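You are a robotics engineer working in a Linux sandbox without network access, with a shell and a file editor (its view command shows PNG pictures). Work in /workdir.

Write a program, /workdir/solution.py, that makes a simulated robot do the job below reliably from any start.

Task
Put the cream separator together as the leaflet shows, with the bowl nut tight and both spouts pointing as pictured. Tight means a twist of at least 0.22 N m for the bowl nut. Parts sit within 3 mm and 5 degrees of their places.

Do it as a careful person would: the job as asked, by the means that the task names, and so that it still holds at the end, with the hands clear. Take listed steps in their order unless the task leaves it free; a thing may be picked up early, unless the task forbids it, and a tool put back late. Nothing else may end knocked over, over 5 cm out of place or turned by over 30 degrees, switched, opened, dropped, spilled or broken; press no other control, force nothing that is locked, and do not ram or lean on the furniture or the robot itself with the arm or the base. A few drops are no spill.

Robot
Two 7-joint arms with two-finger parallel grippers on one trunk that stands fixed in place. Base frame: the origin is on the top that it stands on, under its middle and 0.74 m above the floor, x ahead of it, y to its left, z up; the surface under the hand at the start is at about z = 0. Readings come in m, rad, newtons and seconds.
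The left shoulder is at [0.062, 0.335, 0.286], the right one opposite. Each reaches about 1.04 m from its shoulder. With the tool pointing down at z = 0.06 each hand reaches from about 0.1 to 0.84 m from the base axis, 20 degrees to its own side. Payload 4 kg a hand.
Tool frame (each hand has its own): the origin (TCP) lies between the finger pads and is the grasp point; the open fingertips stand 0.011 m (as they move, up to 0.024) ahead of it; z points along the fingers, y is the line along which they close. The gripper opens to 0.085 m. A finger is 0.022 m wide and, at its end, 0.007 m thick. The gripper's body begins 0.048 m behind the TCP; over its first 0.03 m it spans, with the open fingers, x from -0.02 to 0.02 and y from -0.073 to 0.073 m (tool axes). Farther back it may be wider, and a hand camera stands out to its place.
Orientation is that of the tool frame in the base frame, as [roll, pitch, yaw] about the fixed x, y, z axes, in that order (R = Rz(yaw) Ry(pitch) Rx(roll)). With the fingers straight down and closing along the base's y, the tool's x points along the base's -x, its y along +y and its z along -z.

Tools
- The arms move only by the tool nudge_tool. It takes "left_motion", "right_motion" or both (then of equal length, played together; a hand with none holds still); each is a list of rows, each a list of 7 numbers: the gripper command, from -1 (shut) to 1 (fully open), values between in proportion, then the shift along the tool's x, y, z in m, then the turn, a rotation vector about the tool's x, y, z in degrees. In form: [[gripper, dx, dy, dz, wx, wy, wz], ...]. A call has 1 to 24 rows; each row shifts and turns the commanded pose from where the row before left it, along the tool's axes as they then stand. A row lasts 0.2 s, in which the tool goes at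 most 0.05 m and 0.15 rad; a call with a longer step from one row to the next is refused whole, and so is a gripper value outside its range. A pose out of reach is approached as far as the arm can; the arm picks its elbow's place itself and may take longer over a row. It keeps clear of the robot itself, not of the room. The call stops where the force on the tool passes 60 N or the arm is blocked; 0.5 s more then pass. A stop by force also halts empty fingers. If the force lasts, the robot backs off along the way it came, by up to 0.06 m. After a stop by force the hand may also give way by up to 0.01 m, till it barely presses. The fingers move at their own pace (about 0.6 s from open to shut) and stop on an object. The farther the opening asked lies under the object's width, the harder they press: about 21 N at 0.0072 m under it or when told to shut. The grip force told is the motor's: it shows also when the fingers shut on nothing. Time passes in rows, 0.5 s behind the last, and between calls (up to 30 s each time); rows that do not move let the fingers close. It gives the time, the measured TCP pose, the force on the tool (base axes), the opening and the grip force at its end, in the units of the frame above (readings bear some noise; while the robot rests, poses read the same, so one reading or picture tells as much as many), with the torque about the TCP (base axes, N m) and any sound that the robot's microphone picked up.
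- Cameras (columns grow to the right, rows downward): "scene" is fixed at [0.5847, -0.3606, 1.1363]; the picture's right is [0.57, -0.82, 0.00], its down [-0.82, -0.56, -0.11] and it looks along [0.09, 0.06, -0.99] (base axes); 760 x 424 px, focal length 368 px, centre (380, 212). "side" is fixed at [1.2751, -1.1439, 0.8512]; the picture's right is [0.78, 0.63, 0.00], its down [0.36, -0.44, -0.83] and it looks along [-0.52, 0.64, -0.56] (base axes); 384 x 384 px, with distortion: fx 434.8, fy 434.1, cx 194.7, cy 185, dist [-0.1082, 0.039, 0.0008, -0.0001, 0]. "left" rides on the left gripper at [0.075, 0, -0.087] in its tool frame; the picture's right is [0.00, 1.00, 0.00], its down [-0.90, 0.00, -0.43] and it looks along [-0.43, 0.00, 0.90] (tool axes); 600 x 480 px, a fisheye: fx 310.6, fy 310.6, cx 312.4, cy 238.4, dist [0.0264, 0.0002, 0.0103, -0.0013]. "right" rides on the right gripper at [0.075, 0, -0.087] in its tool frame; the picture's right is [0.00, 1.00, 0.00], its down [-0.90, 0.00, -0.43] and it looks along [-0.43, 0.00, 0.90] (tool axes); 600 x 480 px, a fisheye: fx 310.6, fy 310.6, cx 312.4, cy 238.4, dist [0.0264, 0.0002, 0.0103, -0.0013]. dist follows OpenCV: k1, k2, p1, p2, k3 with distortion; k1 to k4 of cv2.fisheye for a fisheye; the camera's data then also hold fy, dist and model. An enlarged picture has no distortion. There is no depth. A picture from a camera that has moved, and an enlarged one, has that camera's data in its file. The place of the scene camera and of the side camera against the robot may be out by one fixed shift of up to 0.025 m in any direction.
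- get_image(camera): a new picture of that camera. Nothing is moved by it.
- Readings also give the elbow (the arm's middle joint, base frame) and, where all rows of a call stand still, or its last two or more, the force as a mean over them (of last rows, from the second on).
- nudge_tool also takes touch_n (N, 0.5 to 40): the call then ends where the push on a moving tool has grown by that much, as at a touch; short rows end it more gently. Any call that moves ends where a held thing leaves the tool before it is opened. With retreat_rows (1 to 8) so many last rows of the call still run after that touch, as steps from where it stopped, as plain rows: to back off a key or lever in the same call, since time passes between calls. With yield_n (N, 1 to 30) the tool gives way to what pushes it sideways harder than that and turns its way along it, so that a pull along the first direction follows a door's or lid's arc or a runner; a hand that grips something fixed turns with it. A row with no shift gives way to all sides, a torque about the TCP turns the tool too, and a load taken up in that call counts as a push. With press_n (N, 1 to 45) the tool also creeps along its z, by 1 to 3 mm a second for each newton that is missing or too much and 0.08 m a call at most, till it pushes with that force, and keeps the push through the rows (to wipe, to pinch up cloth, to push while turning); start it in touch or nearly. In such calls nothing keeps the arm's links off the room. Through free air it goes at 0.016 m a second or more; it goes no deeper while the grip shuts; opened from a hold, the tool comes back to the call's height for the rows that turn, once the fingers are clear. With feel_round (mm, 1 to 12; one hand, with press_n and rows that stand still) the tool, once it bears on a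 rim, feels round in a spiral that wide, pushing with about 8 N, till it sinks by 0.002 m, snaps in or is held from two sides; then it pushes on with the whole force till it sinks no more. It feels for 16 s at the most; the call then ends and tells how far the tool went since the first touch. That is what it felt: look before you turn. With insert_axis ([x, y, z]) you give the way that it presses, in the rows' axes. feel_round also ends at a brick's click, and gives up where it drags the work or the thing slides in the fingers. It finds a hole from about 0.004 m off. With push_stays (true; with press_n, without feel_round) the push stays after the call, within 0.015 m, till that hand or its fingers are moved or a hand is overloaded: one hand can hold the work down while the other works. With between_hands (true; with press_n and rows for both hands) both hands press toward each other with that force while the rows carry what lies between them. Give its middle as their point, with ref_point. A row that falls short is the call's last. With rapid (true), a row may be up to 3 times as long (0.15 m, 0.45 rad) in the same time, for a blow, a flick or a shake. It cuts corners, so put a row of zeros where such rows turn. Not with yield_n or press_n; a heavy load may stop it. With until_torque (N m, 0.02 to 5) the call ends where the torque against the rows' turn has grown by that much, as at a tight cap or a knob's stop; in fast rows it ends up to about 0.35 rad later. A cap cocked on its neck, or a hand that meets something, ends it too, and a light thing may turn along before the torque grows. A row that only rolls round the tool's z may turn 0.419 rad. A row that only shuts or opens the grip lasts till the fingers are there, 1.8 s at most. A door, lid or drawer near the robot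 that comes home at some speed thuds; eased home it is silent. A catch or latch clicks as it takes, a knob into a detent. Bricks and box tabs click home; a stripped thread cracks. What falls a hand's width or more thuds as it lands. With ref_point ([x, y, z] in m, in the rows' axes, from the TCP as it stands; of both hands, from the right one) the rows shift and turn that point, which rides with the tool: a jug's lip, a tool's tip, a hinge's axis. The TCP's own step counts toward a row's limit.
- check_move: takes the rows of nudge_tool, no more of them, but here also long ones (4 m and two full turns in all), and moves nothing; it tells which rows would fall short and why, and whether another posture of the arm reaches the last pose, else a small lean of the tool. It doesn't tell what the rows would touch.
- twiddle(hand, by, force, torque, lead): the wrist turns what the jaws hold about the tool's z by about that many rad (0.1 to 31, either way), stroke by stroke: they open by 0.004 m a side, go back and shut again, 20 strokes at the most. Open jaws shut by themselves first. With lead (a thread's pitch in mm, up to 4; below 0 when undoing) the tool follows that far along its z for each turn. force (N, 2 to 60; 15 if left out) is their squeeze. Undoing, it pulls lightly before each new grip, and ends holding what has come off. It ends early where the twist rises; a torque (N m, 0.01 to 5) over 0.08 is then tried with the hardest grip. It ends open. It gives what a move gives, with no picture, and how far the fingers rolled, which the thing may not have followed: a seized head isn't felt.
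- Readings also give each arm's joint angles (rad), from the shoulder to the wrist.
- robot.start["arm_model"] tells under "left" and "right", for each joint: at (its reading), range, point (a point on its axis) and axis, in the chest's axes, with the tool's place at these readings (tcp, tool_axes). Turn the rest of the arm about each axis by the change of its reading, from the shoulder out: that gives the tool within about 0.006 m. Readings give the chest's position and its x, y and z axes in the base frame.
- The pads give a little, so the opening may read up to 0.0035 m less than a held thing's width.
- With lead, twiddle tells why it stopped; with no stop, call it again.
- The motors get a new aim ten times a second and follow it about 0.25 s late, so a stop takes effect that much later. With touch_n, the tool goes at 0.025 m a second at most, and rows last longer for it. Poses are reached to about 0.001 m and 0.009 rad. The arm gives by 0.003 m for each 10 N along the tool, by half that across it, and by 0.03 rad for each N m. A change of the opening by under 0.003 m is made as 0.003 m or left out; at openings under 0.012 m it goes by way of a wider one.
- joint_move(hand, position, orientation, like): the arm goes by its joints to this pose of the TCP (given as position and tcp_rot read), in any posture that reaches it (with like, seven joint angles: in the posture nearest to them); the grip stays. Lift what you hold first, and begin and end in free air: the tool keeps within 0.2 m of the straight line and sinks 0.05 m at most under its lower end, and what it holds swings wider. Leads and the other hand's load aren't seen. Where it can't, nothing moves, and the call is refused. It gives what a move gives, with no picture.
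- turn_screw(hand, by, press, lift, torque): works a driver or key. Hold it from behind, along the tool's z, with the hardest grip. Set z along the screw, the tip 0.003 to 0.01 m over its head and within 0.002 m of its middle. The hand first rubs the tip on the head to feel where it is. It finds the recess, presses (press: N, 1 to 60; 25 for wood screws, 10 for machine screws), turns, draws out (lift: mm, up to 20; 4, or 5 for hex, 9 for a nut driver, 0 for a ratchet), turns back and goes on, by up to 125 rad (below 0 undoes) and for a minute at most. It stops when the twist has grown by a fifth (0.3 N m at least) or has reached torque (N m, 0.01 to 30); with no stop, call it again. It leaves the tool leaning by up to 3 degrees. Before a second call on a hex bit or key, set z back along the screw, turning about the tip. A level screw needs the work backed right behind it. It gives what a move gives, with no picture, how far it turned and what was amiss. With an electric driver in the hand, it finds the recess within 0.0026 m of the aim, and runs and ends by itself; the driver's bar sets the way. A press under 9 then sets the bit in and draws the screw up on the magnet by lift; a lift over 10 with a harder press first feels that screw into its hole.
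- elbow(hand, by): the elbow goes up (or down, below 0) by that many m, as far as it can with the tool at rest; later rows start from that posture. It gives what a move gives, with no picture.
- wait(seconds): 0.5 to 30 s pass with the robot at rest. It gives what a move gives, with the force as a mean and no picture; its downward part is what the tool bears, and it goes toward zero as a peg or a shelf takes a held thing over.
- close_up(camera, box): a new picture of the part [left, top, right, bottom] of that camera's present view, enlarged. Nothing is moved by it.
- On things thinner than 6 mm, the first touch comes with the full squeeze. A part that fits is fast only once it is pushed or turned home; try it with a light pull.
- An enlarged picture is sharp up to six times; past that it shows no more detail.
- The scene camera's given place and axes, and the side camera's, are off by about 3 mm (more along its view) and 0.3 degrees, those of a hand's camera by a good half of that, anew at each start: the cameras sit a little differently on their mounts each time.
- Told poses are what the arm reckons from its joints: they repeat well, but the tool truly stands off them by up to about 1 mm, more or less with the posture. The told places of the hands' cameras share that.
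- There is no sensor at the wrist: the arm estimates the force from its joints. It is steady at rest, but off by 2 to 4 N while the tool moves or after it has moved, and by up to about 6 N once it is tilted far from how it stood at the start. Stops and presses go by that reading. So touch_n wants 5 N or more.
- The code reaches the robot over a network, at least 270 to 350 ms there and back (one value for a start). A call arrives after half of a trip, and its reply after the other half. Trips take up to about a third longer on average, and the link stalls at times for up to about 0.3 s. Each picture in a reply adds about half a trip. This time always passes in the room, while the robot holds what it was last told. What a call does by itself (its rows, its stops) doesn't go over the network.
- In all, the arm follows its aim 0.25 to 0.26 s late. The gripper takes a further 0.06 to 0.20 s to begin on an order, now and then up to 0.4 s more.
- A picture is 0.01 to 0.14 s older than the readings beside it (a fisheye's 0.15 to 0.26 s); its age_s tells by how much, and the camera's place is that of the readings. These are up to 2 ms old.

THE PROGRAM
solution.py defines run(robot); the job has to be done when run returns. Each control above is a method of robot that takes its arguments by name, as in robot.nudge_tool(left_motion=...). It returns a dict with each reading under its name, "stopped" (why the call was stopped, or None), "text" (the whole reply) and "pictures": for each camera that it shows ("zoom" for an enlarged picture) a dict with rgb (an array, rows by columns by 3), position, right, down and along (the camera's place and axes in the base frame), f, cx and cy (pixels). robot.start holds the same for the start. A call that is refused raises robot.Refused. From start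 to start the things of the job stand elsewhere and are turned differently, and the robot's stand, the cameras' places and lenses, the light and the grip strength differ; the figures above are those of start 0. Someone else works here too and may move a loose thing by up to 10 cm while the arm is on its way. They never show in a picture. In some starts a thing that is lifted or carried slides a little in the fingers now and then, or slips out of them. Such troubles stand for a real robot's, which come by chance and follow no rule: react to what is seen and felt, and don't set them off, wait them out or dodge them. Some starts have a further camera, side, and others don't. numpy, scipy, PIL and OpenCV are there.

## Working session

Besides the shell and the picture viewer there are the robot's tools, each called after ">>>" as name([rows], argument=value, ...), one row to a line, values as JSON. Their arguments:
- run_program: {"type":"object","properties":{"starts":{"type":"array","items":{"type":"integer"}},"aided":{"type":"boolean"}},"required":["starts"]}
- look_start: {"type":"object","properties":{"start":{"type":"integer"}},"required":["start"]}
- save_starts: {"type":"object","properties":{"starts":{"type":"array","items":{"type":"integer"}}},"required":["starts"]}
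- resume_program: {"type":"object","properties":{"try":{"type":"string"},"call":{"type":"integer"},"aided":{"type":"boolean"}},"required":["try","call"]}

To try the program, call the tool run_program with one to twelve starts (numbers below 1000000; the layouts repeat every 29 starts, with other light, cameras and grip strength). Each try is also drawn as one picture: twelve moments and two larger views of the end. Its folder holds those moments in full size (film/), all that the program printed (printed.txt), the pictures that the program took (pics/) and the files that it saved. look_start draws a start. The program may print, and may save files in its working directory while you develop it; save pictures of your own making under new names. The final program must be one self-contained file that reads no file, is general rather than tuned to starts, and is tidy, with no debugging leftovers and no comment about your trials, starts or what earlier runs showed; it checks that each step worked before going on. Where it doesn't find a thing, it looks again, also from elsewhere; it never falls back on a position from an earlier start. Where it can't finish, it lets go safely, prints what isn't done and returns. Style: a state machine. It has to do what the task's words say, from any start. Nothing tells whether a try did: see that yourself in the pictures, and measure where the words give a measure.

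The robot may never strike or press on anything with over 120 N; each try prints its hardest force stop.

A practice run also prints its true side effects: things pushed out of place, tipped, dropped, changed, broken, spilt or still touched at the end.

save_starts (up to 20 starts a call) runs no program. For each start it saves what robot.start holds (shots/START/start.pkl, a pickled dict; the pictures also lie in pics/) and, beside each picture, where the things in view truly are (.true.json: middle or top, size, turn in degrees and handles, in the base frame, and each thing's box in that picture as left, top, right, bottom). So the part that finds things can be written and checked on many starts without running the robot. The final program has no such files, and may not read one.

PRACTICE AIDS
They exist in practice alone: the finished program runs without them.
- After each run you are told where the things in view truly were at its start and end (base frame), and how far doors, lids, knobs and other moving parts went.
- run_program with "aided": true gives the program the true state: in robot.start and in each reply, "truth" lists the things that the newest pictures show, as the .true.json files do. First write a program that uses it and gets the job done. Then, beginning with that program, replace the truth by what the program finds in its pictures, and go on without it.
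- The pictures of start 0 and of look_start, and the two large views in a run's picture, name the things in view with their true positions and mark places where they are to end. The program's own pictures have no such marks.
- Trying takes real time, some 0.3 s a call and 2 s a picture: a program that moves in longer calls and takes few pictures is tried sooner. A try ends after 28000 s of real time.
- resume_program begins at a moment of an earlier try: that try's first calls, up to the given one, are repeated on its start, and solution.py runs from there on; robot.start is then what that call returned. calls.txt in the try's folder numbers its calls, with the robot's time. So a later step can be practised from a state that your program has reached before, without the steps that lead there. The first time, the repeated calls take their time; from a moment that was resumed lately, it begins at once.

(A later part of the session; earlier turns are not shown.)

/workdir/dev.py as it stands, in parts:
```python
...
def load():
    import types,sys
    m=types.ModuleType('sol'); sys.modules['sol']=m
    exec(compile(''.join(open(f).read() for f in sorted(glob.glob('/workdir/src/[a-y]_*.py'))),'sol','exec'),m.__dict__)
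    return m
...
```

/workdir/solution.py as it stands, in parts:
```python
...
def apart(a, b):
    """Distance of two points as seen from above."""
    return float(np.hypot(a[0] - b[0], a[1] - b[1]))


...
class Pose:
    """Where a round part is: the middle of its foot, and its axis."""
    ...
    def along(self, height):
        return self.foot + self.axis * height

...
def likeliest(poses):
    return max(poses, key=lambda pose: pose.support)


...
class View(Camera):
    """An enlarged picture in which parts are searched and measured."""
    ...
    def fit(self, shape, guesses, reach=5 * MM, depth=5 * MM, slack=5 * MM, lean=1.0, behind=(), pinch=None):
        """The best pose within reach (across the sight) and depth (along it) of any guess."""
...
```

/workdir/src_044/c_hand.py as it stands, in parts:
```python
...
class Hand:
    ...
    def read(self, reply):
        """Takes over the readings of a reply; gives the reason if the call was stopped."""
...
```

>>> run_program(starts=[65,66,67,68,69,70,71,72,73,74,75,76])

```text
start 65: the program ran to its end; ended at 1081 s after 417 calls; force stops 0; side effects: none; picture: runs/044_start65/film.png
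truly, at the start (base frame, m): separator stand middle [0.492, -0.19, 0.048], turned 90.0 degrees; bowl bottom middle [0.495, -0.412, 0.054], turned 90.0 degrees; bowl gasket middle [0.665, -0.334, 0.024], turned 90.0 degrees; milk distributor middle [0.495, -0.49, 0.032], turned 90.0 degrees; cone disc middle [0.58, -0.568, 0.029], turned 90.0 degrees; cone disc middle [0.58, -0.646, 0.029], turned 90.0 degrees; cone disc middle [0.58, -0.49, 0.029], turned 90.0 degrees; cone disc middle [0.665, -0.646, 0.029], turned 90.0 degrees; cone disc middle [0.665, -0.568, 0.029], turned 90.0 degrees; cone disc middle [0.665, -0.49, 0.029], turned 90.0 degrees; copper top disc middle [0.58, -0.412, 0.035], turned 90.0 degrees; bowl hood middle [0.495, -0.568, 0.039], turned 90.0 degrees; skim milk spout middle [0.647, -0.002, 0.033], turned 142.0 degrees; cream spout middle [0.654, 0.164, 0.04], turned -91.0 degrees; float chamber middle [0.471, -0.031, 0.028], turned 94.0 degrees; milk float middle [0.665, -0.412, 0.022], turned 90.0 degrees
truly, at the end (base frame, m): separator stand middle [0.492, -0.19, 0.048], turned 90.0 degrees; bowl bottom middle [0.535, -0.189, 0.12], turned 87.0 degrees; bowl gasket middle [0.536, -0.189, 0.085], turned 95.0 degrees; milk distributor middle [0.535, -0.19, 0.113], turned 88.0 degrees; cone disc middle [0.535, -0.19, 0.107], turned 87.0 degrees; cone disc middle [0.535, -0.19, 0.113], turned 88.0 degrees; cone disc middle [0.535, -0.19, 0.1], turned 86.0 degrees; cone disc middle [0.535, -0.19, 0.116], turned 85.0 degrees; cone disc middle [0.535, -0.19, 0.11], turned 87.0 degrees; cone disc middle [0.535, -0.19, 0.103], turned 88.0 degrees; copper top disc middle [0.535, -0.19, 0.126], turned 86.0 degrees; bowl hood middle [0.534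, -0.189, 0.116], turned 85.0 degrees; skim milk spout middle [0.549, -0.209, 0.097], turned -55.0 degrees; cream spout middle [0.548, -0.167, 0.142], turned 56.0 degrees; float chamber middle [0.535, -0.189, 0.182], turned 94.0 degrees; milk float middle [0.535, -0.188, 0.187], turned 90.0 degrees
The separator is assembled.

start 66: the program ran to its end; ended at 1084 s after 408 calls; force stops 0; side effects: none; picture: runs/044_start66/film.png
truly, at the start (base frame, m): separator stand middle [0.5, -0.19, 0.048], turned 90.0 degrees; bowl bottom middle [0.486, -0.411, 0.054], turned 92.0 degrees; bowl gasket middle [0.653, -0.326, 0.024], turned 92.0 degrees; milk distributor middle [0.489, -0.488, 0.032], turned 92.0 degrees; cone disc middle [0.577, -0.563, 0.029], turned 92.0 degrees; cone disc middle [0.581, -0.641, 0.029], turned 92.0 degrees; cone disc middle [0.574, -0.485, 0.029], turned 92.0 degrees; cone disc middle [0.666, -0.637, 0.029], turned 92.0 degrees; cone disc middle [0.662, -0.559, 0.029], turned 92.0 degrees; cone disc middle [0.659, -0.482, 0.029], turned 92.0 degrees; copper top disc middle [0.571, -0.407, 0.035], turned 92.0 degrees; bowl hood middle [0.492, -0.566, 0.039], turned 92.0 degrees; skim milk spout middle [0.642, 0.008, 0.033], turned 143.0 degrees; cream spout middle [0.645, 0.174, 0.04], turned -90.0 degrees; float chamber middle [0.466, -0.025, 0.028], turned 95.0 degrees; milk float middle [0.656, -0.404, 0.022], turned 92.0 degrees
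truly, at the end (base frame, m): separator stand middle [0.5, -0.19, 0.048], turned 90.0 degrees; bowl bottom middle [0.543, -0.19, 0.12], turned 85.0 degrees; bowl gasket middle [0.542, -0.19, 0.085], turned 92.0 degrees; milk distributor middle [0.543, -0.19, 0.113], turned 88.0 degrees; cone disc middle [0.543, -0.19, 0.107], turned 89.0 degrees; cone disc middle [0.543, -0.19, 0.113], turned 89.0 degrees; cone disc middle [0.543, -0.19, 0.1], turned 89.0 degrees; cone disc middle [0.543, -0.19, 0.116], turned 89.0 degrees; cone disc middle [0.543, -0.19, 0.11], turned 90.0 degrees; cone disc middle [0.543, -0.19, 0.103], turned 89.0 degrees; copper top disc middle [0.543, -0.19, 0.126], turned 88.0 degrees; bowl hood middle [0.543, -0.191, 0.116], turned 87.0 degrees; skim milk spout middle [0.557, -0.21, 0.097], turned -56.0 degrees; cream spout middle [0.557, -0.169, 0.142], turned 55.0 degrees; float chamber middle [0.543, -0.189, 0.182], turned 95.0 degrees; milk float middle [0.542, -0.189, 0.187], turned 94.0 degrees
The separator is assembled.

start 67: the program ran to its end; ended at 1067 s after 412 calls; force stops 0; side effects: none; picture: runs/044_start67/film.png
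truly, at the start (base frame, m): separator stand middle [0.5, -0.19, 0.048], turned 90.0 degrees; bowl bottom middle [0.509, -0.411, 0.054], turned 88.0 degrees; bowl gasket middle [0.682, -0.34, 0.024], turned 88.0 degrees; milk distributor middle [0.506, -0.489, 0.032], turned 88.0 degrees; cone disc middle [0.588, -0.57, 0.029], turned 88.0 degrees; cone disc middle [0.585, -0.648, 0.029], turned 88.0 degrees; cone disc middle [0.591, -0.492, 0.029], turned 88.0 degrees; cone disc middle [0.67, -0.651, 0.029], turned 88.0 degrees; cone disc middle [0.673, -0.574, 0.029], turned 88.0 degrees; cone disc middle [0.676, -0.496, 0.029], turned 88.0 degrees; copper top disc middle [0.594, -0.414, 0.035], turned 88.0 degrees; bowl hood middle [0.503, -0.567, 0.039], turned 88.0 degrees; skim milk spout middle [0.623, -0.003, 0.033], turned 138.0 degrees; cream spout middle [0.643, 0.161, 0.04], turned -95.0 degrees; float chamber middle [0.445, -0.018, 0.028], turned 90.0 degrees; milk float middle [0.679, -0.418, 0.022], turned 88.0 degrees
truly, at the end (base frame, m): separator stand middle [0.5, -0.19, 0.048], turned 90.0 degrees; bowl bottom middle [0.543, -0.19, 0.12], turned 86.0 degrees; bowl gasket middle [0.543, -0.19, 0.085], turned 98.0 degrees; milk distributor middle [0.543, -0.19, 0.113], turned 84.0 degrees; cone disc middle [0.544, -0.191, 0.107], turned 84.0 degrees; cone disc middle [0.544, -0.19, 0.113], turned 84.0 degrees; cone disc middle [0.543, -0.19, 0.1], turned 85.0 degrees; cone disc middle [0.544, -0.191, 0.116], turned 85.0 degrees; cone disc middle [0.544, -0.191, 0.11], turned 85.0 degrees; cone disc middle [0.544, -0.191, 0.103], turned 84.0 degrees; copper top disc middle [0.544, -0.19, 0.126], turned 85.0 degrees; bowl hood middle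 [0.544, -0.19, 0.116], turned 85.0 degrees; skim milk spout middle [0.557, -0.21, 0.097], turned -55.0 degrees; cream spout middle [0.557, -0.17, 0.142], turned 55.0 degrees; float chamber middle [0.543, -0.189, 0.182], turned 90.0 degrees; milk float middle [0.543, -0.19, 0.187], turned 88.0 degrees
The separator is assembled.

start 68: the program ran to its end; ended at 1258 s after 501 calls; force stops 0; side effects: none; picture: runs/044_start68/film.png
truly, at the start (base frame, m): separator stand middle [0.5, -0.19, 0.048], turned 90.0 degrees; bowl bottom middle [0.508, -0.403, 0.054], turned 86.0 degrees; bowl gasket middle [0.684, -0.337, 0.024], turned 86.0 degrees; milk distributor middle [0.503, -0.481, 0.032], turned 86.0 degrees; cone disc middle [0.582, -0.564, 0.029], turned 86.0 degrees; cone disc middle [0.576, -0.642, 0.029], turned 86.0 degrees; cone disc middle [0.588, -0.487, 0.029], turned 86.0 degrees; cone disc middle [0.661, -0.648, 0.029], turned 86.0 degrees; cone disc middle [0.667, -0.57, 0.029], turned 86.0 degrees; cone disc middle [0.672, -0.493, 0.029], turned 86.0 degrees; copper top disc middle [0.593, -0.409, 0.035], turned 86.0 degrees; bowl hood middle [0.497, -0.558, 0.039], turned 86.0 degrees; skim milk spout middle [0.617, 0.005, 0.033], turned 137.0 degrees; cream spout middle [0.639, 0.169, 0.04], turned -96.0 degrees; float chamber middle [0.439, -0.008, 0.028], turned 89.0 degrees; milk float middle [0.678, -0.415, 0.022], turned 86.0 degrees
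truly, at the end (base frame, m): separator stand middle [0.5, -0.19, 0.048], turned 90.0 degrees; bowl bottom middle [0.543, -0.19, 0.12], turned 84.0 degrees; bowl gasket middle [0.543, -0.189, 0.085], turned 94.0 degrees; milk distributor middle [0.544, -0.19, 0.113], turned 77.0 degrees; cone disc middle [0.544, -0.19, 0.107], turned 81.0 degrees; cone disc middle [0.543, -0.19, 0.113], turned 81.0 degrees; cone disc middle [0.544, -0.19, 0.1], turned 81.0 degrees; cone disc middle [0.543, -0.19, 0.116], turned 82.0 degrees; cone disc middle [0.543, -0.19, 0.11], turned 82.0 degrees; cone disc middle [0.544, -0.19, 0.103], turned 81.0 degrees; copper top disc middle [0.543, -0.191, 0.126], turned 82.0 degrees; bowl hood middle [0.542, -0.19, 0.116], turned 80.0 degrees; skim milk spout middle [0.558, -0.21, 0.097], turned -56.0 degrees; cream spout middle [0.557, -0.169, 0.142], turned 55.0 degrees; float chamber middle [0.544, -0.191, 0.182], turned 87.0 degrees; milk float middle [0.543, -0.19, 0.187], turned 85.0 degrees
The separator is assembled.

start 69: the program ran to its end; ended at 1093 s after 414 calls; force stops 0; side effects: none; picture: runs/044_start69/film.png
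truly, at the start (base frame, m): separator stand middle [0.507, -0.192, 0.048], turned 89.0 degrees; bowl bottom middle [0.512, -0.407, 0.054], turned 90.0 degrees; bowl gasket middle [0.682, -0.329, 0.024], turned 90.0 degrees; milk distributor middle [0.512, -0.485, 0.032], turned 90.0 degrees; cone disc middle [0.597, -0.563, 0.029], turned 90.0 degrees; cone disc middle [0.597, -0.641, 0.029], turned 90.0 degrees; cone disc middle [0.597, -0.485, 0.029], turned 90.0 degrees; cone disc middle [0.682, -0.641, 0.029], turned 90.0 degrees; cone disc middle [0.682, -0.563, 0.029], turned 90.0 degrees; cone disc middle [0.682, -0.485, 0.029], turned 90.0 degrees; copper top disc middle [0.597, -0.407, 0.035], turned 90.0 degrees; bowl hood middle [0.512, -0.563, 0.039], turned 90.0 degrees; skim milk spout middle [0.617, 0.0, 0.033], turned 143.0 degrees; cream spout middle [0.622, 0.166, 0.04], turned -90.0 degrees; float chamber middle [0.441, -0.03, 0.028], turned 95.0 degrees; milk float middle [0.682, -0.407, 0.022], turned 90.0 degrees
truly, at the end (base frame, m): separator stand middle [0.507, -0.192, 0.048], turned 89.0 degrees; bowl bottom middle [0.55, -0.193, 0.12], turned 87.0 degrees; bowl gasket middle [0.55, -0.193, 0.085], turned 96.0 degrees; milk distributor middle [0.55, -0.193, 0.113], turned 88.0 degrees; cone disc middle [0.551, -0.193, 0.107], turned 88.0 degrees; cone disc middle [0.551, -0.193, 0.113], turned 88.0 degrees; cone disc middle [0.551, -0.193, 0.1], turned 87.0 degrees; cone disc middle [0.551, -0.193, 0.116], turned 88.0 degrees; cone disc middle [0.551, -0.193, 0.11], turned 88.0 degrees; cone disc middle [0.551, -0.192, 0.103], turned 88.0 degrees; copper top disc middle [0.55, -0.193, 0.126], turned 89.0 degrees; bowl hood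 middle [0.549, -0.193, 0.116], turned 89.0 degrees; skim milk spout middle [0.563, -0.213, 0.097], turned -56.0 degrees; cream spout middle [0.563, -0.171, 0.142], turned 54.0 degrees; float chamber middle [0.549, -0.191, 0.182], turned 95.0 degrees; milk float middle [0.549, -0.191, 0.187], turned 89.0 degrees
The separator is assembled.

start 70: the program ran to its end; ended at 1075 s after 413 calls; force stops 0; side effects: none; picture: runs/044_start70/film.png
truly, at the start (base frame, m): separator stand middle [0.498, -0.192, 0.048], turned 92.0 degrees; bowl bottom middle [0.496, -0.41, 0.054], turned 90.0 degrees; bowl gasket middle [0.666, -0.333, 0.024], turned 90.0 degrees; milk distributor middle [0.495, -0.488, 0.032], turned 90.0 degrees; cone disc middle [0.58, -0.566, 0.029], turned 90.0 degrees; cone disc middle [0.579, -0.644, 0.029], turned 90.0 degrees; cone disc middle [0.58, -0.488, 0.029], turned 90.0 degrees; cone disc middle [0.664, -0.645, 0.029], turned 90.0 degrees; cone disc middle [0.665, -0.567, 0.029], turned 90.0 degrees; cone disc middle [0.665, -0.489, 0.029], turned 90.0 degrees; copper top disc middle [0.581, -0.41, 0.035], turned 90.0 degrees; bowl hood middle [0.495, -0.566, 0.039], turned 90.0 degrees; skim milk spout middle [0.635, 0.002, 0.033], turned 142.0 degrees; cream spout middle [0.642, 0.168, 0.04], turned -91.0 degrees; float chamber middle [0.459, -0.026, 0.028], turned 94.0 degrees; milk float middle [0.666, -0.411, 0.022], turned 90.0 degrees
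truly, at the end (base frame, m): separator stand middle [0.498, -0.192, 0.048], turned 92.0 degrees; bowl bottom middle [0.541, -0.191, 0.12], turned 88.0 degrees; bowl gasket middle [0.541, -0.191, 0.085], turned 96.0 degrees; milk distributor middle [0.541, -0.191, 0.113], turned 87.0 degrees; cone disc middle [0.541, -0.191, 0.107], turned 87.0 degrees; cone disc middle [0.541, -0.191, 0.113], turned 87.0 degrees; cone disc middle [0.541, -0.191, 0.1], turned 88.0 degrees; cone disc middle [0.541, -0.191, 0.116], turned 87.0 degrees; cone disc middle [0.541, -0.191, 0.11], turned 86.0 degrees; cone disc middle [0.541, -0.191, 0.103], turned 87.0 degrees; copper top disc middle [0.541, -0.192, 0.126], turned 87.0 degrees; bowl hood middle [0.54, -0.191, 0.116], turned 86.0 degrees; skim milk spout middle [0.555, -0.211, 0.097], turned -55.0 degrees; cream spout middle [0.554, -0.171, 0.142], turned 56.0 degrees; float chamber middle [0.541, -0.191, 0.182], turned 95.0 degrees; milk float middle [0.54, -0.191, 0.187], turned 90.0 degrees
The separator is assembled.

start 71: the program ran to its end; ended at 1095 s after 404 calls; force stops 0; side effects: none; picture: runs/044_start71/film.png
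truly, at the start (base frame, m): separator stand middle [0.5, -0.19, 0.048], turned 90.0 degrees; bowl bottom middle [0.502, -0.409, 0.054], turned 89.0 degrees; bowl gasket middle [0.673, -0.333, 0.024], turned 89.0 degrees; milk distributor middle [0.501, -0.487, 0.032], turned 89.0 degrees; cone disc middle [0.585, -0.566, 0.029], turned 89.0 degrees; cone disc middle [0.584, -0.644, 0.029], turned 89.0 degrees; cone disc middle [0.586, -0.488, 0.029], turned 89.0 degrees; cone disc middle [0.669, -0.645, 0.029], turned 89.0 degrees; cone disc middle [0.67, -0.567, 0.029], turned 89.0 degrees; cone disc middle [0.671, -0.489, 0.029], turned 89.0 degrees; copper top disc middle [0.587, -0.41, 0.035], turned 89.0 degrees; bowl hood middle [0.5, -0.565, 0.039], turned 89.0 degrees; skim milk spout middle [0.618, 0.007, 0.033], turned 137.0 degrees; cream spout middle [0.639, 0.171, 0.04], turned -96.0 degrees; float chamber middle [0.44, -0.006, 0.028], turned 89.0 degrees; milk float middle [0.672, -0.411, 0.022], turned 89.0 degrees
truly, at the end (base frame, m): separator stand middle [0.5, -0.19, 0.048], turned 90.0 degrees; bowl bottom middle [0.543, -0.19, 0.12], turned 86.0 degrees; bowl gasket middle [0.543, -0.19, 0.085], turned 95.0 degrees; milk distributor middle [0.543, -0.19, 0.113], turned 86.0 degrees; cone disc middle [0.544, -0.19, 0.107], turned 86.0 degrees; cone disc middle [0.544, -0.19, 0.113], turned 86.0 degrees; cone disc middle [0.544, -0.19, 0.1], turned 85.0 degrees; cone disc middle [0.544, -0.19, 0.116], turned 86.0 degrees; cone disc middle [0.544, -0.19, 0.11], turned 86.0 degrees; cone disc middle [0.544, -0.19, 0.103], turned 86.0 degrees; copper top disc middle [0.544, -0.19, 0.126], turned 86.0 degrees; bowl hood middle [0.543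, -0.19, 0.116], turned 86.0 degrees; skim milk spout middle [0.557, -0.21, 0.097], turned -55.0 degrees; cream spout middle [0.558, -0.17, 0.142], turned 55.0 degrees; float chamber middle [0.543, -0.191, 0.182], turned 89.0 degrees; milk float middle [0.543, -0.191, 0.187], turned 89.0 degrees
The separator is assembled.

start 72: the program ran to its end; ended at 1023 s after 403 calls; force stops 0; side effects: none; picture: runs/044_start72/film.png
truly, at the start (base frame, m): separator stand middle [0.5, -0.19, 0.048], turned 90.0 degrees; bowl bottom middle [0.503, -0.408, 0.054], turned 84.0 degrees; bowl gasket middle [0.68, -0.347, 0.024], turned 84.0 degrees; milk distributor middle [0.496, -0.485, 0.032], turned 84.0 degrees; cone disc middle [0.572, -0.571, 0.029], turned 84.0 degrees; cone disc middle [0.564, -0.649, 0.029], turned 84.0 degrees; cone disc middle [0.58, -0.494, 0.029], turned 84.0 degrees; cone disc middle [0.649, -0.658, 0.029], turned 84.0 degrees; cone disc middle [0.657, -0.58, 0.029], turned 84.0 degrees; cone disc middle [0.665, -0.502, 0.029], turned 84.0 degrees; copper top disc middle [0.588, -0.416, 0.035], turned 84.0 degrees; bowl hood middle [0.488, -0.563, 0.039], turned 84.0 degrees; skim milk spout middle [0.648, -0.006, 0.033], turned 142.0 degrees; cream spout middle [0.655, 0.16, 0.04], turned -91.0 degrees; float chamber middle [0.472, -0.035, 0.028], turned 94.0 degrees; milk float middle [0.673, -0.425, 0.022], turned 84.0 degrees
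truly, at the end (base frame, m): separator stand middle [0.5, -0.19, 0.048], turned 90.0 degrees; bowl bottom middle [0.543, -0.19, 0.12], turned 85.0 degrees; bowl gasket middle [0.543, -0.19, 0.085], turned 96.0 degrees; milk distributor middle [0.543, -0.19, 0.113], turned 87.0 degrees; cone disc middle [0.544, -0.19, 0.107], turned 87.0 degrees; cone disc middle [0.544, -0.19, 0.113], turned 87.0 degrees; cone disc middle [0.544, -0.19, 0.1], turned 87.0 degrees; cone disc middle [0.544, -0.19, 0.116], turned 86.0 degrees; cone disc middle [0.544, -0.19, 0.11], turned 87.0 degrees; cone disc middle [0.544, -0.19, 0.103], turned 87.0 degrees; copper top disc middle [0.544, -0.19, 0.126], turned 86.0 degrees; bowl hood middle [0.543, -0.189, 0.116], turned 86.0 degrees; skim milk spout middle [0.557, -0.209, 0.097], turned -55.0 degrees; cream spout middle [0.558, -0.169, 0.142], turned 55.0 degrees; float chamber middle [0.544, -0.189, 0.182], turned 94.0 degrees; milk float middle [0.543, -0.19, 0.187], turned 84.0 degrees
The separator is assembled.

start 73: the program ran to its end; ended at 1086 s after 411 calls; force stops 0; side effects: none; picture: runs/044_start73/film.png
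truly, at the start (base frame, m): separator stand middle [0.501, -0.191, 0.048], turned 92.0 degrees; bowl bottom middle [0.512, -0.402, 0.054], turned 87.0 degrees; bowl gasket middle [0.685, -0.332, 0.024], turned 87.0 degrees; milk distributor middle [0.508, -0.48, 0.032], turned 87.0 degrees; cone disc middle [0.589, -0.562, 0.029], turned 87.0 degrees; cone disc middle [0.586, -0.639, 0.029], turned 87.0 degrees; cone disc middle [0.593, -0.484, 0.029], turned 87.0 degrees; cone disc middle [0.67, -0.643, 0.029], turned 87.0 degrees; cone disc middle [0.674, -0.565, 0.029], turned 87.0 degrees; cone disc middle [0.678, -0.488, 0.029], turned 87.0 degrees; copper top disc middle [0.596, -0.406, 0.035], turned 87.0 degrees; bowl hood middle [0.504, -0.558, 0.039], turned 87.0 degrees; skim milk spout middle [0.615, -0.007, 0.033], turned 141.0 degrees; cream spout middle [0.624, 0.159, 0.04], turned -92.0 degrees; float chamber middle [0.439, -0.033, 0.028], turned 93.0 degrees; milk float middle [0.681, -0.41, 0.022], turned 87.0 degrees
truly, at the end (base frame, m): separator stand middle [0.501, -0.191, 0.048], turned 92.0 degrees; bowl bottom middle [0.544, -0.189, 0.12], turned 88.0 degrees; bowl gasket middle [0.545, -0.19, 0.085], turned 99.0 degrees; milk distributor middle [0.544, -0.189, 0.113], turned 84.0 degrees; cone disc middle [0.545, -0.19, 0.107], turned 84.0 degrees; cone disc middle [0.544, -0.189, 0.113], turned 84.0 degrees; cone disc middle [0.544, -0.19, 0.1], turned 84.0 degrees; cone disc middle [0.544, -0.189, 0.116], turned 83.0 degrees; cone disc middle [0.544, -0.19, 0.11], turned 84.0 degrees; cone disc middle [0.545, -0.19, 0.103], turned 84.0 degrees; copper top disc middle [0.544, -0.19, 0.126], turned 84.0 degrees; bowl hood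 middle [0.543, -0.19, 0.116], turned 85.0 degrees; skim milk spout middle [0.558, -0.209, 0.097], turned -53.0 degrees; cream spout middle [0.556, -0.169, 0.142], turned 56.0 degrees; float chamber middle [0.543, -0.189, 0.182], turned 95.0 degrees; milk float middle [0.543, -0.189, 0.187], turned 88.0 degrees
The separator is assembled.

start 74: the program ran to its end; ended at 1100 s after 435 calls; force stops 0; side effects: none; picture: runs/044_start74/film.png
truly, at the start (base frame, m): separator stand middle [0.5, -0.19, 0.048], turned 90.0 degrees; bowl bottom middle [0.495, -0.412, 0.054], turned 90.0 degrees; bowl gasket middle [0.665, -0.334, 0.024], turned 90.0 degrees; milk distributor middle [0.495, -0.49, 0.032], turned 90.0 degrees; cone disc middle [0.58, -0.568, 0.029], turned 90.0 degrees; cone disc middle [0.58, -0.646, 0.029], turned 90.0 degrees; cone disc middle [0.58, -0.49, 0.029], turned 90.0 degrees; cone disc middle [0.665, -0.646, 0.029], turned 90.0 degrees; cone disc middle [0.665, -0.568, 0.029], turned 90.0 degrees; cone disc middle [0.665, -0.49, 0.029], turned 90.0 degrees; copper top disc middle [0.58, -0.412, 0.035], turned 90.0 degrees; bowl hood middle [0.495, -0.568, 0.039], turned 90.0 degrees; skim milk spout middle [0.639, -0.002, 0.033], turned 142.0 degrees; cream spout middle [0.647, 0.164, 0.04], turned -91.0 degrees; float chamber middle [0.463, -0.03, 0.028], turned 94.0 degrees; milk float middle [0.665, -0.412, 0.022], turned 90.0 degrees
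truly, at the end (base frame, m): separator stand middle [0.5, -0.19, 0.048], turned 90.0 degrees; bowl bottom middle [0.543, -0.19, 0.12], turned 85.0 degrees; bowl gasket middle [0.544, -0.19, 0.085], turned 93.0 degrees; milk distributor middle [0.544, -0.19, 0.113], turned 86.0 degrees; cone disc middle [0.543, -0.19, 0.107], turned 85.0 degrees; cone disc middle [0.543, -0.19, 0.113], turned 88.0 degrees; cone disc middle [0.544, -0.19, 0.1], turned 85.0 degrees; cone disc middle [0.543, -0.19, 0.116], turned 85.0 degrees; cone disc middle [0.543, -0.19, 0.11], turned 86.0 degrees; cone disc middle [0.543, -0.19, 0.103], turned 86.0 degrees; copper top disc middle [0.543, -0.19, 0.126], turned 85.0 degrees; bowl hood middle [0.542, -0.19, 0.116], turned 85.0 degrees; skim milk spout middle [0.556, -0.21, 0.097], turned -55.0 degrees; cream spout middle [0.557, -0.169, 0.142], turned 55.0 degrees; float chamber middle [0.543, -0.189, 0.182], turned 93.0 degrees; milk float middle [0.543, -0.19, 0.187], turned 90.0 degrees
The separator is assembled.

start 75: the program ran to its end; ended at 1115 s after 424 calls; force stops 0; side effects: none; picture: runs/044_start75/film.png
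truly, at the start (base frame, m): separator stand middle [0.494, -0.189, 0.048], turned 91.0 degrees; bowl bottom middle [0.505, -0.406, 0.054], turned 87.0 degrees; bowl gasket middle [0.678, -0.336, 0.024], turned 87.0 degrees; milk distributor middle [0.501, -0.483, 0.032], turned 87.0 degrees; cone disc middle [0.582, -0.565, 0.029], turned 87.0 degrees; cone disc middle [0.578, -0.643, 0.029], turned 87.0 degrees; cone disc middle [0.586, -0.488, 0.029], turned 87.0 degrees; cone disc middle [0.663, -0.648, 0.029], turned 87.0 degrees; cone disc middle [0.667, -0.57, 0.029], turned 87.0 degrees; cone disc middle [0.671, -0.492, 0.029], turned 87.0 degrees; copper top disc middle [0.589, -0.41, 0.035], turned 87.0 degrees; bowl hood middle [0.497, -0.561, 0.039], turned 87.0 degrees; skim milk spout middle [0.62, 0.007, 0.033], turned 136.0 degrees; cream spout middle [0.643, 0.171, 0.04], turned -97.0 degrees; float chamber middle [0.442, -0.005, 0.028], turned 88.0 degrees; milk float middle [0.674, -0.414, 0.022], turned 87.0 degrees
truly, at the end (base frame, m): separator stand middle [0.494, -0.189, 0.048], turned 91.0 degrees; bowl bottom middle [0.537, -0.189, 0.12], turned 87.0 degrees; bowl gasket middle [0.537, -0.188, 0.085], turned 100.0 degrees; milk distributor middle [0.537, -0.189, 0.113], turned 87.0 degrees; cone disc middle [0.537, -0.189, 0.107], turned 86.0 degrees; cone disc middle [0.536, -0.189, 0.113], turned 86.0 degrees; cone disc middle [0.537, -0.189, 0.1], turned 86.0 degrees; cone disc middle [0.537, -0.189, 0.116], turned 84.0 degrees; cone disc middle [0.537, -0.189, 0.11], turned 86.0 degrees; cone disc middle [0.537, -0.189, 0.103], turned 86.0 degrees; copper top disc middle [0.537, -0.189, 0.126], turned -46.0 degrees; bowl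 hood middle [0.536, -0.188, 0.116], turned 86.0 degrees; skim milk spout middle [0.551, -0.208, 0.097], turned -55.0 degrees; cream spout middle [0.55, -0.167, 0.142], turned 56.0 degrees; float chamber middle [0.537, -0.188, 0.182], turned 87.0 degrees; milk float middle [0.535, -0.188, 0.187], turned 87.0 degrees
The separator is assembled.

start 76: the program ran to its end; ended at 1067 s after 432 calls; force stops 0; side effects: none; picture: runs/044_start76/film.png
truly, at the start (base frame, m): separator stand middle [0.5, -0.19, 0.048], turned 90.0 degrees; bowl bottom middle [0.501, -0.402, 0.054], turned 87.0 degrees; bowl gasket middle [0.676, -0.335, 0.024], turned 87.0 degrees; milk distributor middle [0.497, -0.48, 0.032], turned 87.0 degrees; cone disc middle [0.577, -0.563, 0.029], turned 87.0 degrees; cone disc middle [0.572, -0.641, 0.029], turned 87.0 degrees; cone disc middle [0.582, -0.485, 0.029], turned 87.0 degrees; cone disc middle [0.657, -0.646, 0.029], turned 87.0 degrees; cone disc middle [0.662, -0.568, 0.029], turned 87.0 degrees; cone disc middle [0.666, -0.49, 0.029], turned 87.0 degrees; copper top disc middle [0.586, -0.407, 0.035], turned 87.0 degrees; bowl hood middle [0.492, -0.558, 0.039], turned 87.0 degrees; skim milk spout middle [0.628, 0.002, 0.033], turned 140.0 degrees; cream spout middle [0.642, 0.167, 0.04], turned -93.0 degrees; float chamber middle [0.451, -0.02, 0.028], turned 92.0 degrees; milk float middle [0.671, -0.413, 0.022], turned 87.0 degrees
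truly, at the end (base frame, m): separator stand middle [0.5, -0.19, 0.048], turned 90.0 degrees; bowl bottom middle [0.543, -0.19, 0.12], turned 85.0 degrees; bowl gasket middle [0.543, -0.19, 0.085], turned 96.0 degrees; milk distributor middle [0.544, -0.19, 0.113], turned 83.0 degrees; cone disc middle [0.544, -0.19, 0.107], turned 82.0 degrees; cone disc middle [0.544, -0.19, 0.113], turned 81.0 degrees; cone disc middle [0.543, -0.19, 0.1], turned 82.0 degrees; cone disc middle [0.544, -0.19, 0.116], turned 81.0 degrees; cone disc middle [0.544, -0.19, 0.11], turned 80.0 degrees; cone disc middle [0.543, -0.19, 0.103], turned 82.0 degrees; copper top disc middle [0.544, -0.191, 0.126], turned 82.0 degrees; bowl hood middle [0.544, -0.19, 0.116], turned 81.0 degrees; skim milk spout middle [0.558, -0.21, 0.097], turned -55.0 degrees; cream spout middle [0.558, -0.169, 0.142], turned 55.0 degrees; float chamber middle [0.544, -0.189, 0.182], turned 92.0 degrees; milk float middle [0.542, -0.189, 0.187], turned 87.0 degrees
The separator is assembled.
```

```bash
cd /workdir && md5sum solution.py && ls runs/044_start68 && ls runs/044_start68/film && ls runs/044_start68/pics | tail -3 && cat t27.py | head -40 && for s in $(seq 65 76); do echo -n "$s: twiddle $(grep -c twiddle runs/044_start$s/calls.txt) pics $(ls runs/044_start$s/pics/*.png | wc -l); "; done; grep -v -E "s (nudge_tool|close_up)$" runs/044_start68/calls.txt | head
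```

```text
bd2efbd0f5950b84e13d5ae9abc192a6  solution.py
calls.txt
film
film.png
pics
printed.txt
solution.py
00_0s.png
01_45s.png
02_119s.png
03_156s.png
04_201s.png
05_282s.png
06_356s.png
07_505s.png
08_625s.png
09_862s.png
10_1183s.png
11_1258s.png
538_zoom.png
549_zoom.json
549_zoom.png
import sys,re,glob,numpy as np,collections
np.set_printoptions(precision=1,suppress=True,linewidth=220,sign=' ')
R=collections.defaultdict(list)
for f in sorted(sum([glob.glob(f'runs/{b}_start*/log.txt') for b in sys.argv[1:]],[])):
    last={}; axis=None; row={}
    for l in open(f):
        m=re.match(r'\[\d+\]\s+fit (\w+) \w+ d \[(.*?)\] at \[(.*?)\] tilt (\S+) (\S+)',l)
        if m: last[m[1]]=np.array([*map(float,m[3].split())]); last[m[1]+'d']=np.array([*map(float,m[2].split())]); continue
        m=re.match(r'\[\d+\] (\w+)\((\d+)\) -> (\w+) t=\d+ ?(.*)',l)
        if not m: continue
        i=int(m[2])
        if m[1]=='calibrate': axis=last['calibrate'][:2]
        if m[1]=='locate': g=m[4]
        if m[1]=='insert': ins=np.array([*map(float,re.search(r'\[(.*?)\]',m[4])[1].split())])
        if m[1]=='verify' and m[3]=='CHOOSE':
            R[i].append([*(last['measure_guide'][:2]-axis),*last['measure_heldd'],*ins[:2],*(last['verify'][:2]-axis),*last['verifyd'][:2]]); R[i,'g'].append(g.replace('right ','').replace('.00',''))
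for i in [0,2,9,10,11,12,13,14,15,16,17]:
    a=np.array(R[i]); m,s=a.mean(0),a.std(0)
    print(i,'guide',m[:2],s[:2],'held',m[2:5],'ins',m[5:7],s[5:7],'verify-axis',m[7:9],s[7:9],'verify-guide',m[9:],s[9:])
for i in (12,13,14,15,16,17): print(i,R[i,'g'])
65: twiddle 3 pics 124; 66: twiddle 3 pics 121; 67: twiddle 3 pics 124; 68: twiddle 3 pics 137; 69: twiddle 3 pics 124; 70: twiddle 3 pics 124; 71: twiddle 4 pics 124; 72: twiddle 3 pics 121; 73: twiddle 3 pics 121; 74: twiddle 3 pics 124; 75: twiddle 3 pics 125; 76: twiddle 3 pics 124; 294 736.2 s twiddle
295 797.1 s twiddle
296 861.7 s twiddle
```

View /workdir/runs/044_start68/film.png

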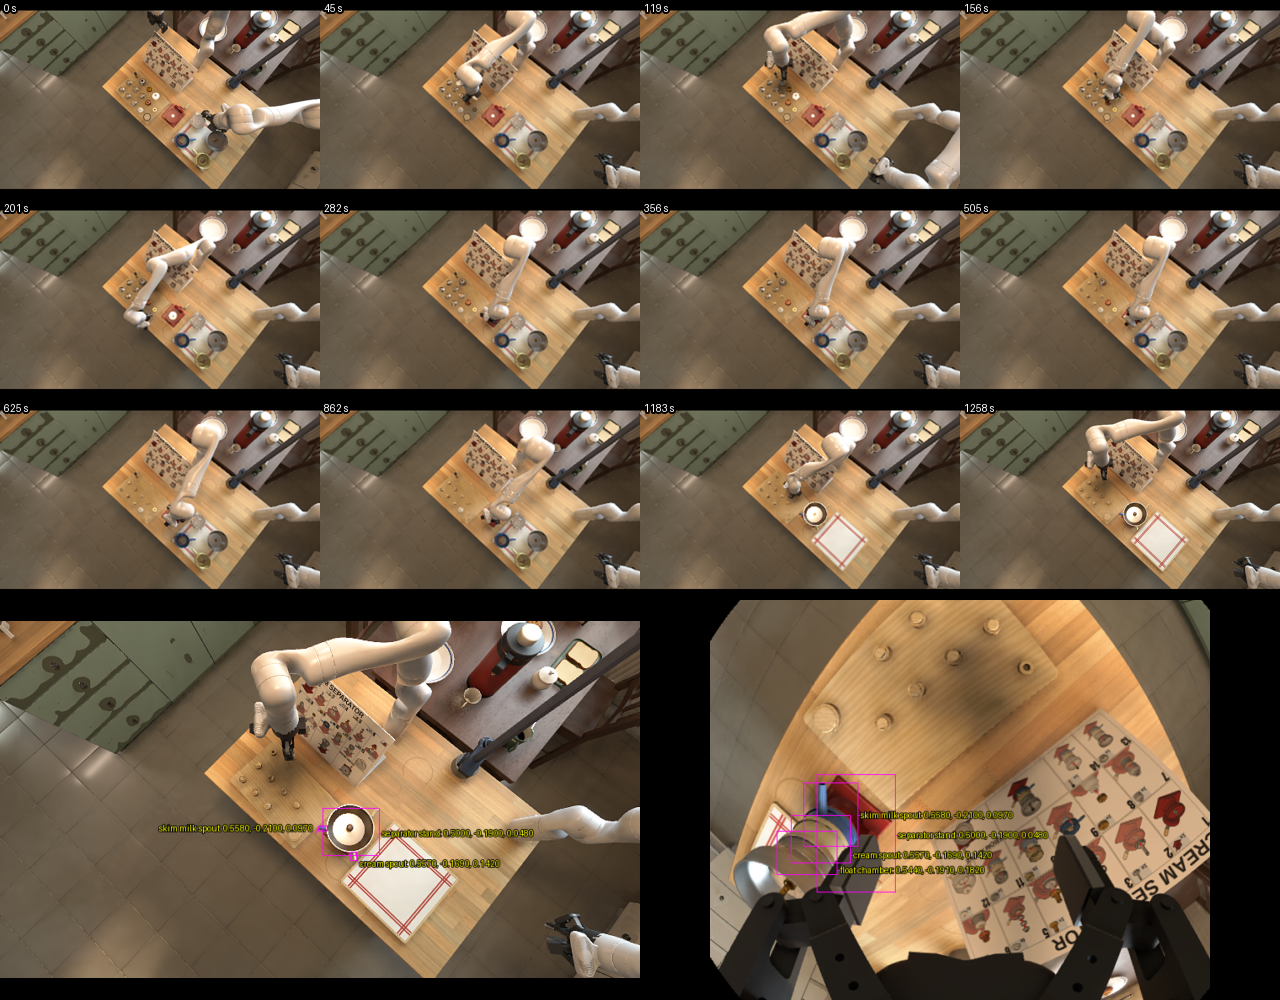

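```bash
cd /workdir && cat > t45.py <<'EOF'
import glob, json, cv2, numpy as np, sys
def sheet(files, labels, out, cols, size):
    ims = []
    for f, l in zip(files, labels):
        im = cv2.resize(cv2.imread(f), (size, size), interpolation=cv2.INTER_AREA)
        cv2.putText(im, l, (3, 14), 0, 0.45, (0, 255, 255), 1, cv2.LINE_AA); ims.append(im)
    while len(ims) % cols: ims.append(np.zeros_like(ims[0]))
    cv2.imwrite(out, np.vstack([np.hstack(ims[i:i + cols]) for i in range(0, len(ims), cols)]))
Z = {s: sorted(glob.glob(f'runs/044_start{s}/pics/*_zoom.png')) for s in range(65, 77)}
sheet([Z[s][-1] for s in Z], [str(s) for s in Z], 'v/end44.png', 4, 300)
sheet(Z[68], [f[-12:-9] for f in Z[68]], 'v/all68.png', 14, 112)
print({s: len(Z[s]) for s in Z})
print(json.load(open(Z[68][-1][:-3] + 'json')).keys())
EOF
python3 t45.py
```

```text
{65: 120, 66: 117, 67: 120, 68: 133, 69: 120, 70: 120, 71: 120, 72: 117, 73: 117, 74: 120, 75: 121, 76: 120}
dict_keys(['position', 'right', 'down', 'along', 'f', 'cx', 'cy', 'age_s'])
```

View /workdir/v/end44.png

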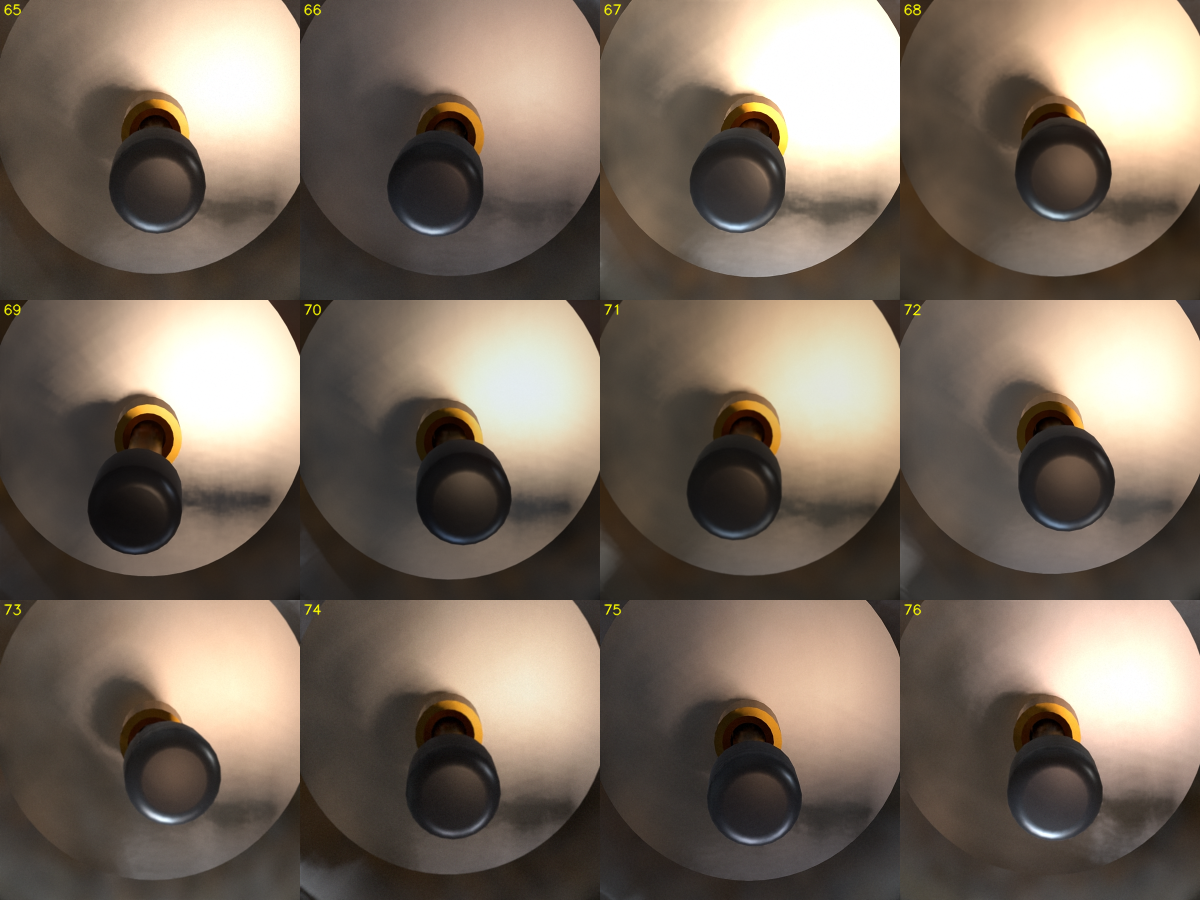

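View /workdir/v/all68.png

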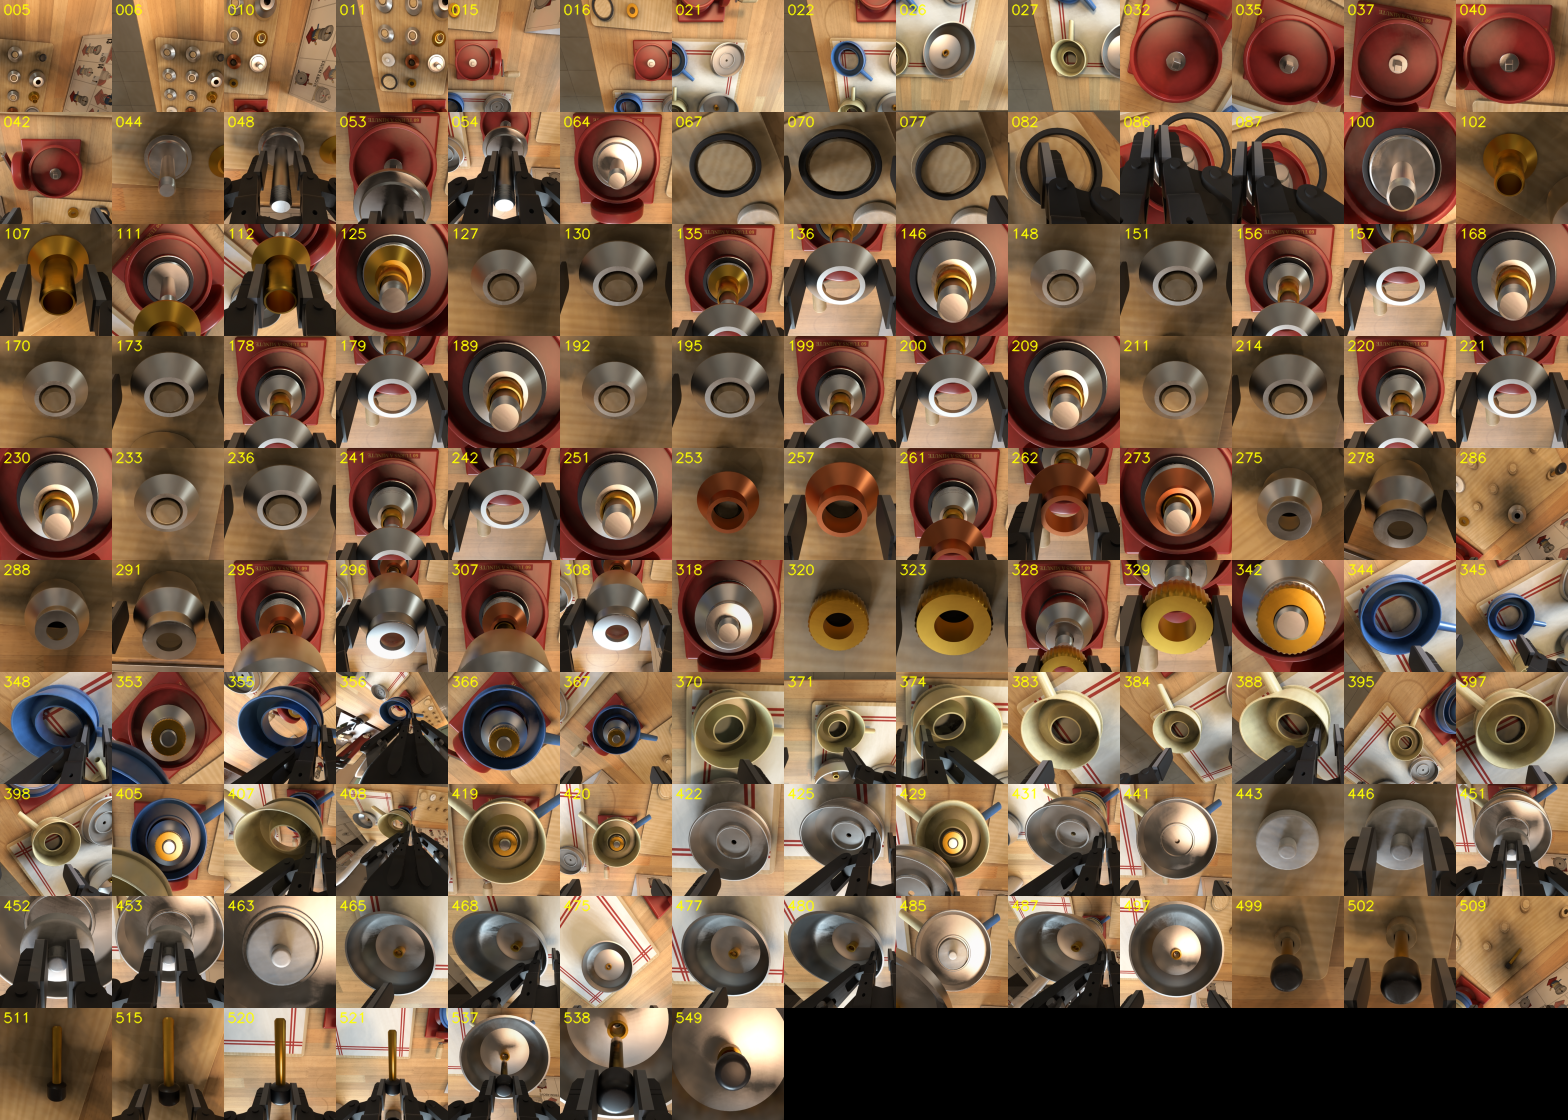

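```bash
cd /workdir && cat > t46.py <<'EOF'
import glob, json, re, cv2, numpy as np, importlib.util
spec = importlib.util.spec_from_file_location('S', 'solution.py'); S = importlib.util.module_from_spec(spec); spec.loader.exec_module(S)
np.set_printoptions(precision=1, suppress=True)
def view(f):
    p = json.load(open(f[:-3] + 'json')); p['rgb'] = cv2.imread(f)[..., ::-1].copy()
    return S.View(p, np.zeros(6))
AX = {65: (.535, -.19), 69: (.55, -.193), 70: (.541, -.191), 73: (.544, -.189), 75: (.537, -.189)}
for s in range(65, 77):
    Z = sorted(glob.glob(f'runs/044_start{s}/pics/*_zoom.png')); ax = AX.get(s, (.543, -.19))
    at = lambda z: S.Pose(np.array([*ax, z * 1e-3]))
    v = view(Z[-1])
    tank = v.fit(S.TANK, [at(190.3)], reach=6e-3, depth=0, slack=1e-3, lean=0.3, behind=[(S.PLUG, at(203))])
    plug = v.fit(S.PLUG, [at(203)], reach=8e-3, depth=12e-3, lean=5.0)
    knob, sock = plug.along(0.07), tank.along(0.013)
    lean = np.degrees(np.arctan2(S.apart(knob, sock), knob[2] - sock[2]))
    # the tank's and the nut's own check pictures: the best fitting ones seen from above
    def best(shape, z, files):
        return S.likeliest([view(f).fit(shape, [at(z)], reach=6e-3, depth=4e-3, lean=3.0) for f in files])
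    t = best(S.TANK, 190.3, Z[-11:-3])
    tw = [int(l.split()[0]) for l in open(f'runs/044_start{s}/calls.txt') if 'twiddle' in l]
    zooms = [l for l in open(f'runs/044_start{s}/calls.txt') if 'close_up' in l]
    k = sum(int(l.split()[0]) < tw[-1] for l in zooms)
    n = best(S.NUT, 144, Z[k:k + 1])
    print(s, 'plug lean %.1f z %.1f | tank off' % (lean, plug.foot[2] * 1e3), (t.foot - at(190.3).foot) * 1e3, 'tilt %.1f (%.2f) | nut off' % (t.tilt, t.support), (n.foot - at(144).foot) * 1e3, 'tilt %.1f (%.2f)' % (n.tilt, n.support),
          '| wide looks', [f[-12:-9] for f in Z[15:] if json.load(open(f[:-3] + 'json'))['f'] < 1000 and json.load(open(f[:-3] + 'json'))['position'][2] > 0.33 and abs(json.load(open(f[:-3] + 'json'))['position'][2] - 0.359) < 0.002])
EOF
timeout 550 python3 t46.py
```

```text
65 plug lean 0.6 z 205.2 | tank off [0.5 2.1 1.7] tilt 0.1 (0.95) | nut off [0.4 1.5 2.5] tilt 0.4 (0.70) | wide looks []
66 plug lean 2.5 z 204.1 | tank off [-2.8  1.5  1. ] tilt 0.1 (0.94) | nut off [-1.   0.3  1.3] tilt 0.5 (0.68) | wide looks []
67 plug lean 2.6 z 202.3 | tank off [ 1.7  2.1 -0.8] tilt 0.0 (0.95) | nut off [ 1.4 -0.5 -0.4] tilt 0.2 (0.69) | wide looks []
68 plug lean 2.4 z 204.5 | tank off [1.7 0.7 1.7] tilt 0.1 (0.94) | nut off [2.9 0.3 2.1] tilt 0.7 (0.65) | wide looks ['286', '395', '475', '509']
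69 plug lean 4.5 z 204.6 | tank off [ 0.6 -0.1  0.5] tilt 0.2 (0.96) | nut off [ 0.3 -1.   1. ] tilt 0.4 (0.69) | wide looks []
70 plug lean 2.5 z 206.9 | tank off [ 1.9 -2.4  3.6] tilt 0.3 (0.97) | nut off [-0.4 -2.6  4. ] tilt 0.5 (0.67) | wide looks ['419']
71 plug lean 3.3 z 198.9 | tank off [-0.9 -0.1 -4.6] tilt 0.3 (0.91) | nut off [-0.3  1.5 -4.1] tilt 0.2 (0.66) | wide looks []
72 plug lean 3.1 z 205.0 | tank off [-1.3  3.7  1.7] tilt 0.1 (0.96) | nut off [1.7 1.4 2. ] tilt 0.1 (0.66) | wide looks []
73 plug lean 4.0 z 203.8 | tank off [-0.9 -1.   0.6] tilt 0.2 (0.90) | nut off [ 0.3 -0.2  1. ] tilt 0.3 (0.65) | wide looks []
74 plug lean 2.2 z 201.5 | tank off [-0.7 -1.5 -1.5] tilt 0.1 (0.90) | nut off [-1.5 -0.1 -1.3] tilt 0.1 (0.63) | wide looks ['377']
75 plug lean 2.2 z 201.6 | tank off [-0.6  2.6 -2.1] tilt 0.1 (0.95) | nut off [ 0.5  0.9 -1.6] tilt 0.8 (0.70) | wide looks ['258']
76 plug lean 2.3 z 204.2 | tank off [0.3 0.6 0.8] tilt 0.1 (0.88) | nut off [ 1.7 -0.6  1.8] tilt 1.0 (0.68) | wide looks ['280']
```

```bash
cd /workdir && cat > t47.py <<'EOF'
import glob, cv2, numpy as np
exec(open('t45.py').read().split('Z = ')[0])
for s in (74, 75, 76):
    Z = sorted(glob.glob(f'runs/044_start{s}/pics/*_zoom.png'))[15:]
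    sheet(Z, [f[-12:-9] for f in Z], f'v/all{s}.png', 22, 72)
cv2.imwrite('v/all3.png', np.vstack([np.vstack([cv2.imread(f'v/all{s}.png'), np.full((8, 22 * 72, 3), 255, np.uint8)]) for s in (74, 75, 76)]))
EOF
python3 t47.py
```

```text
(no output)
```

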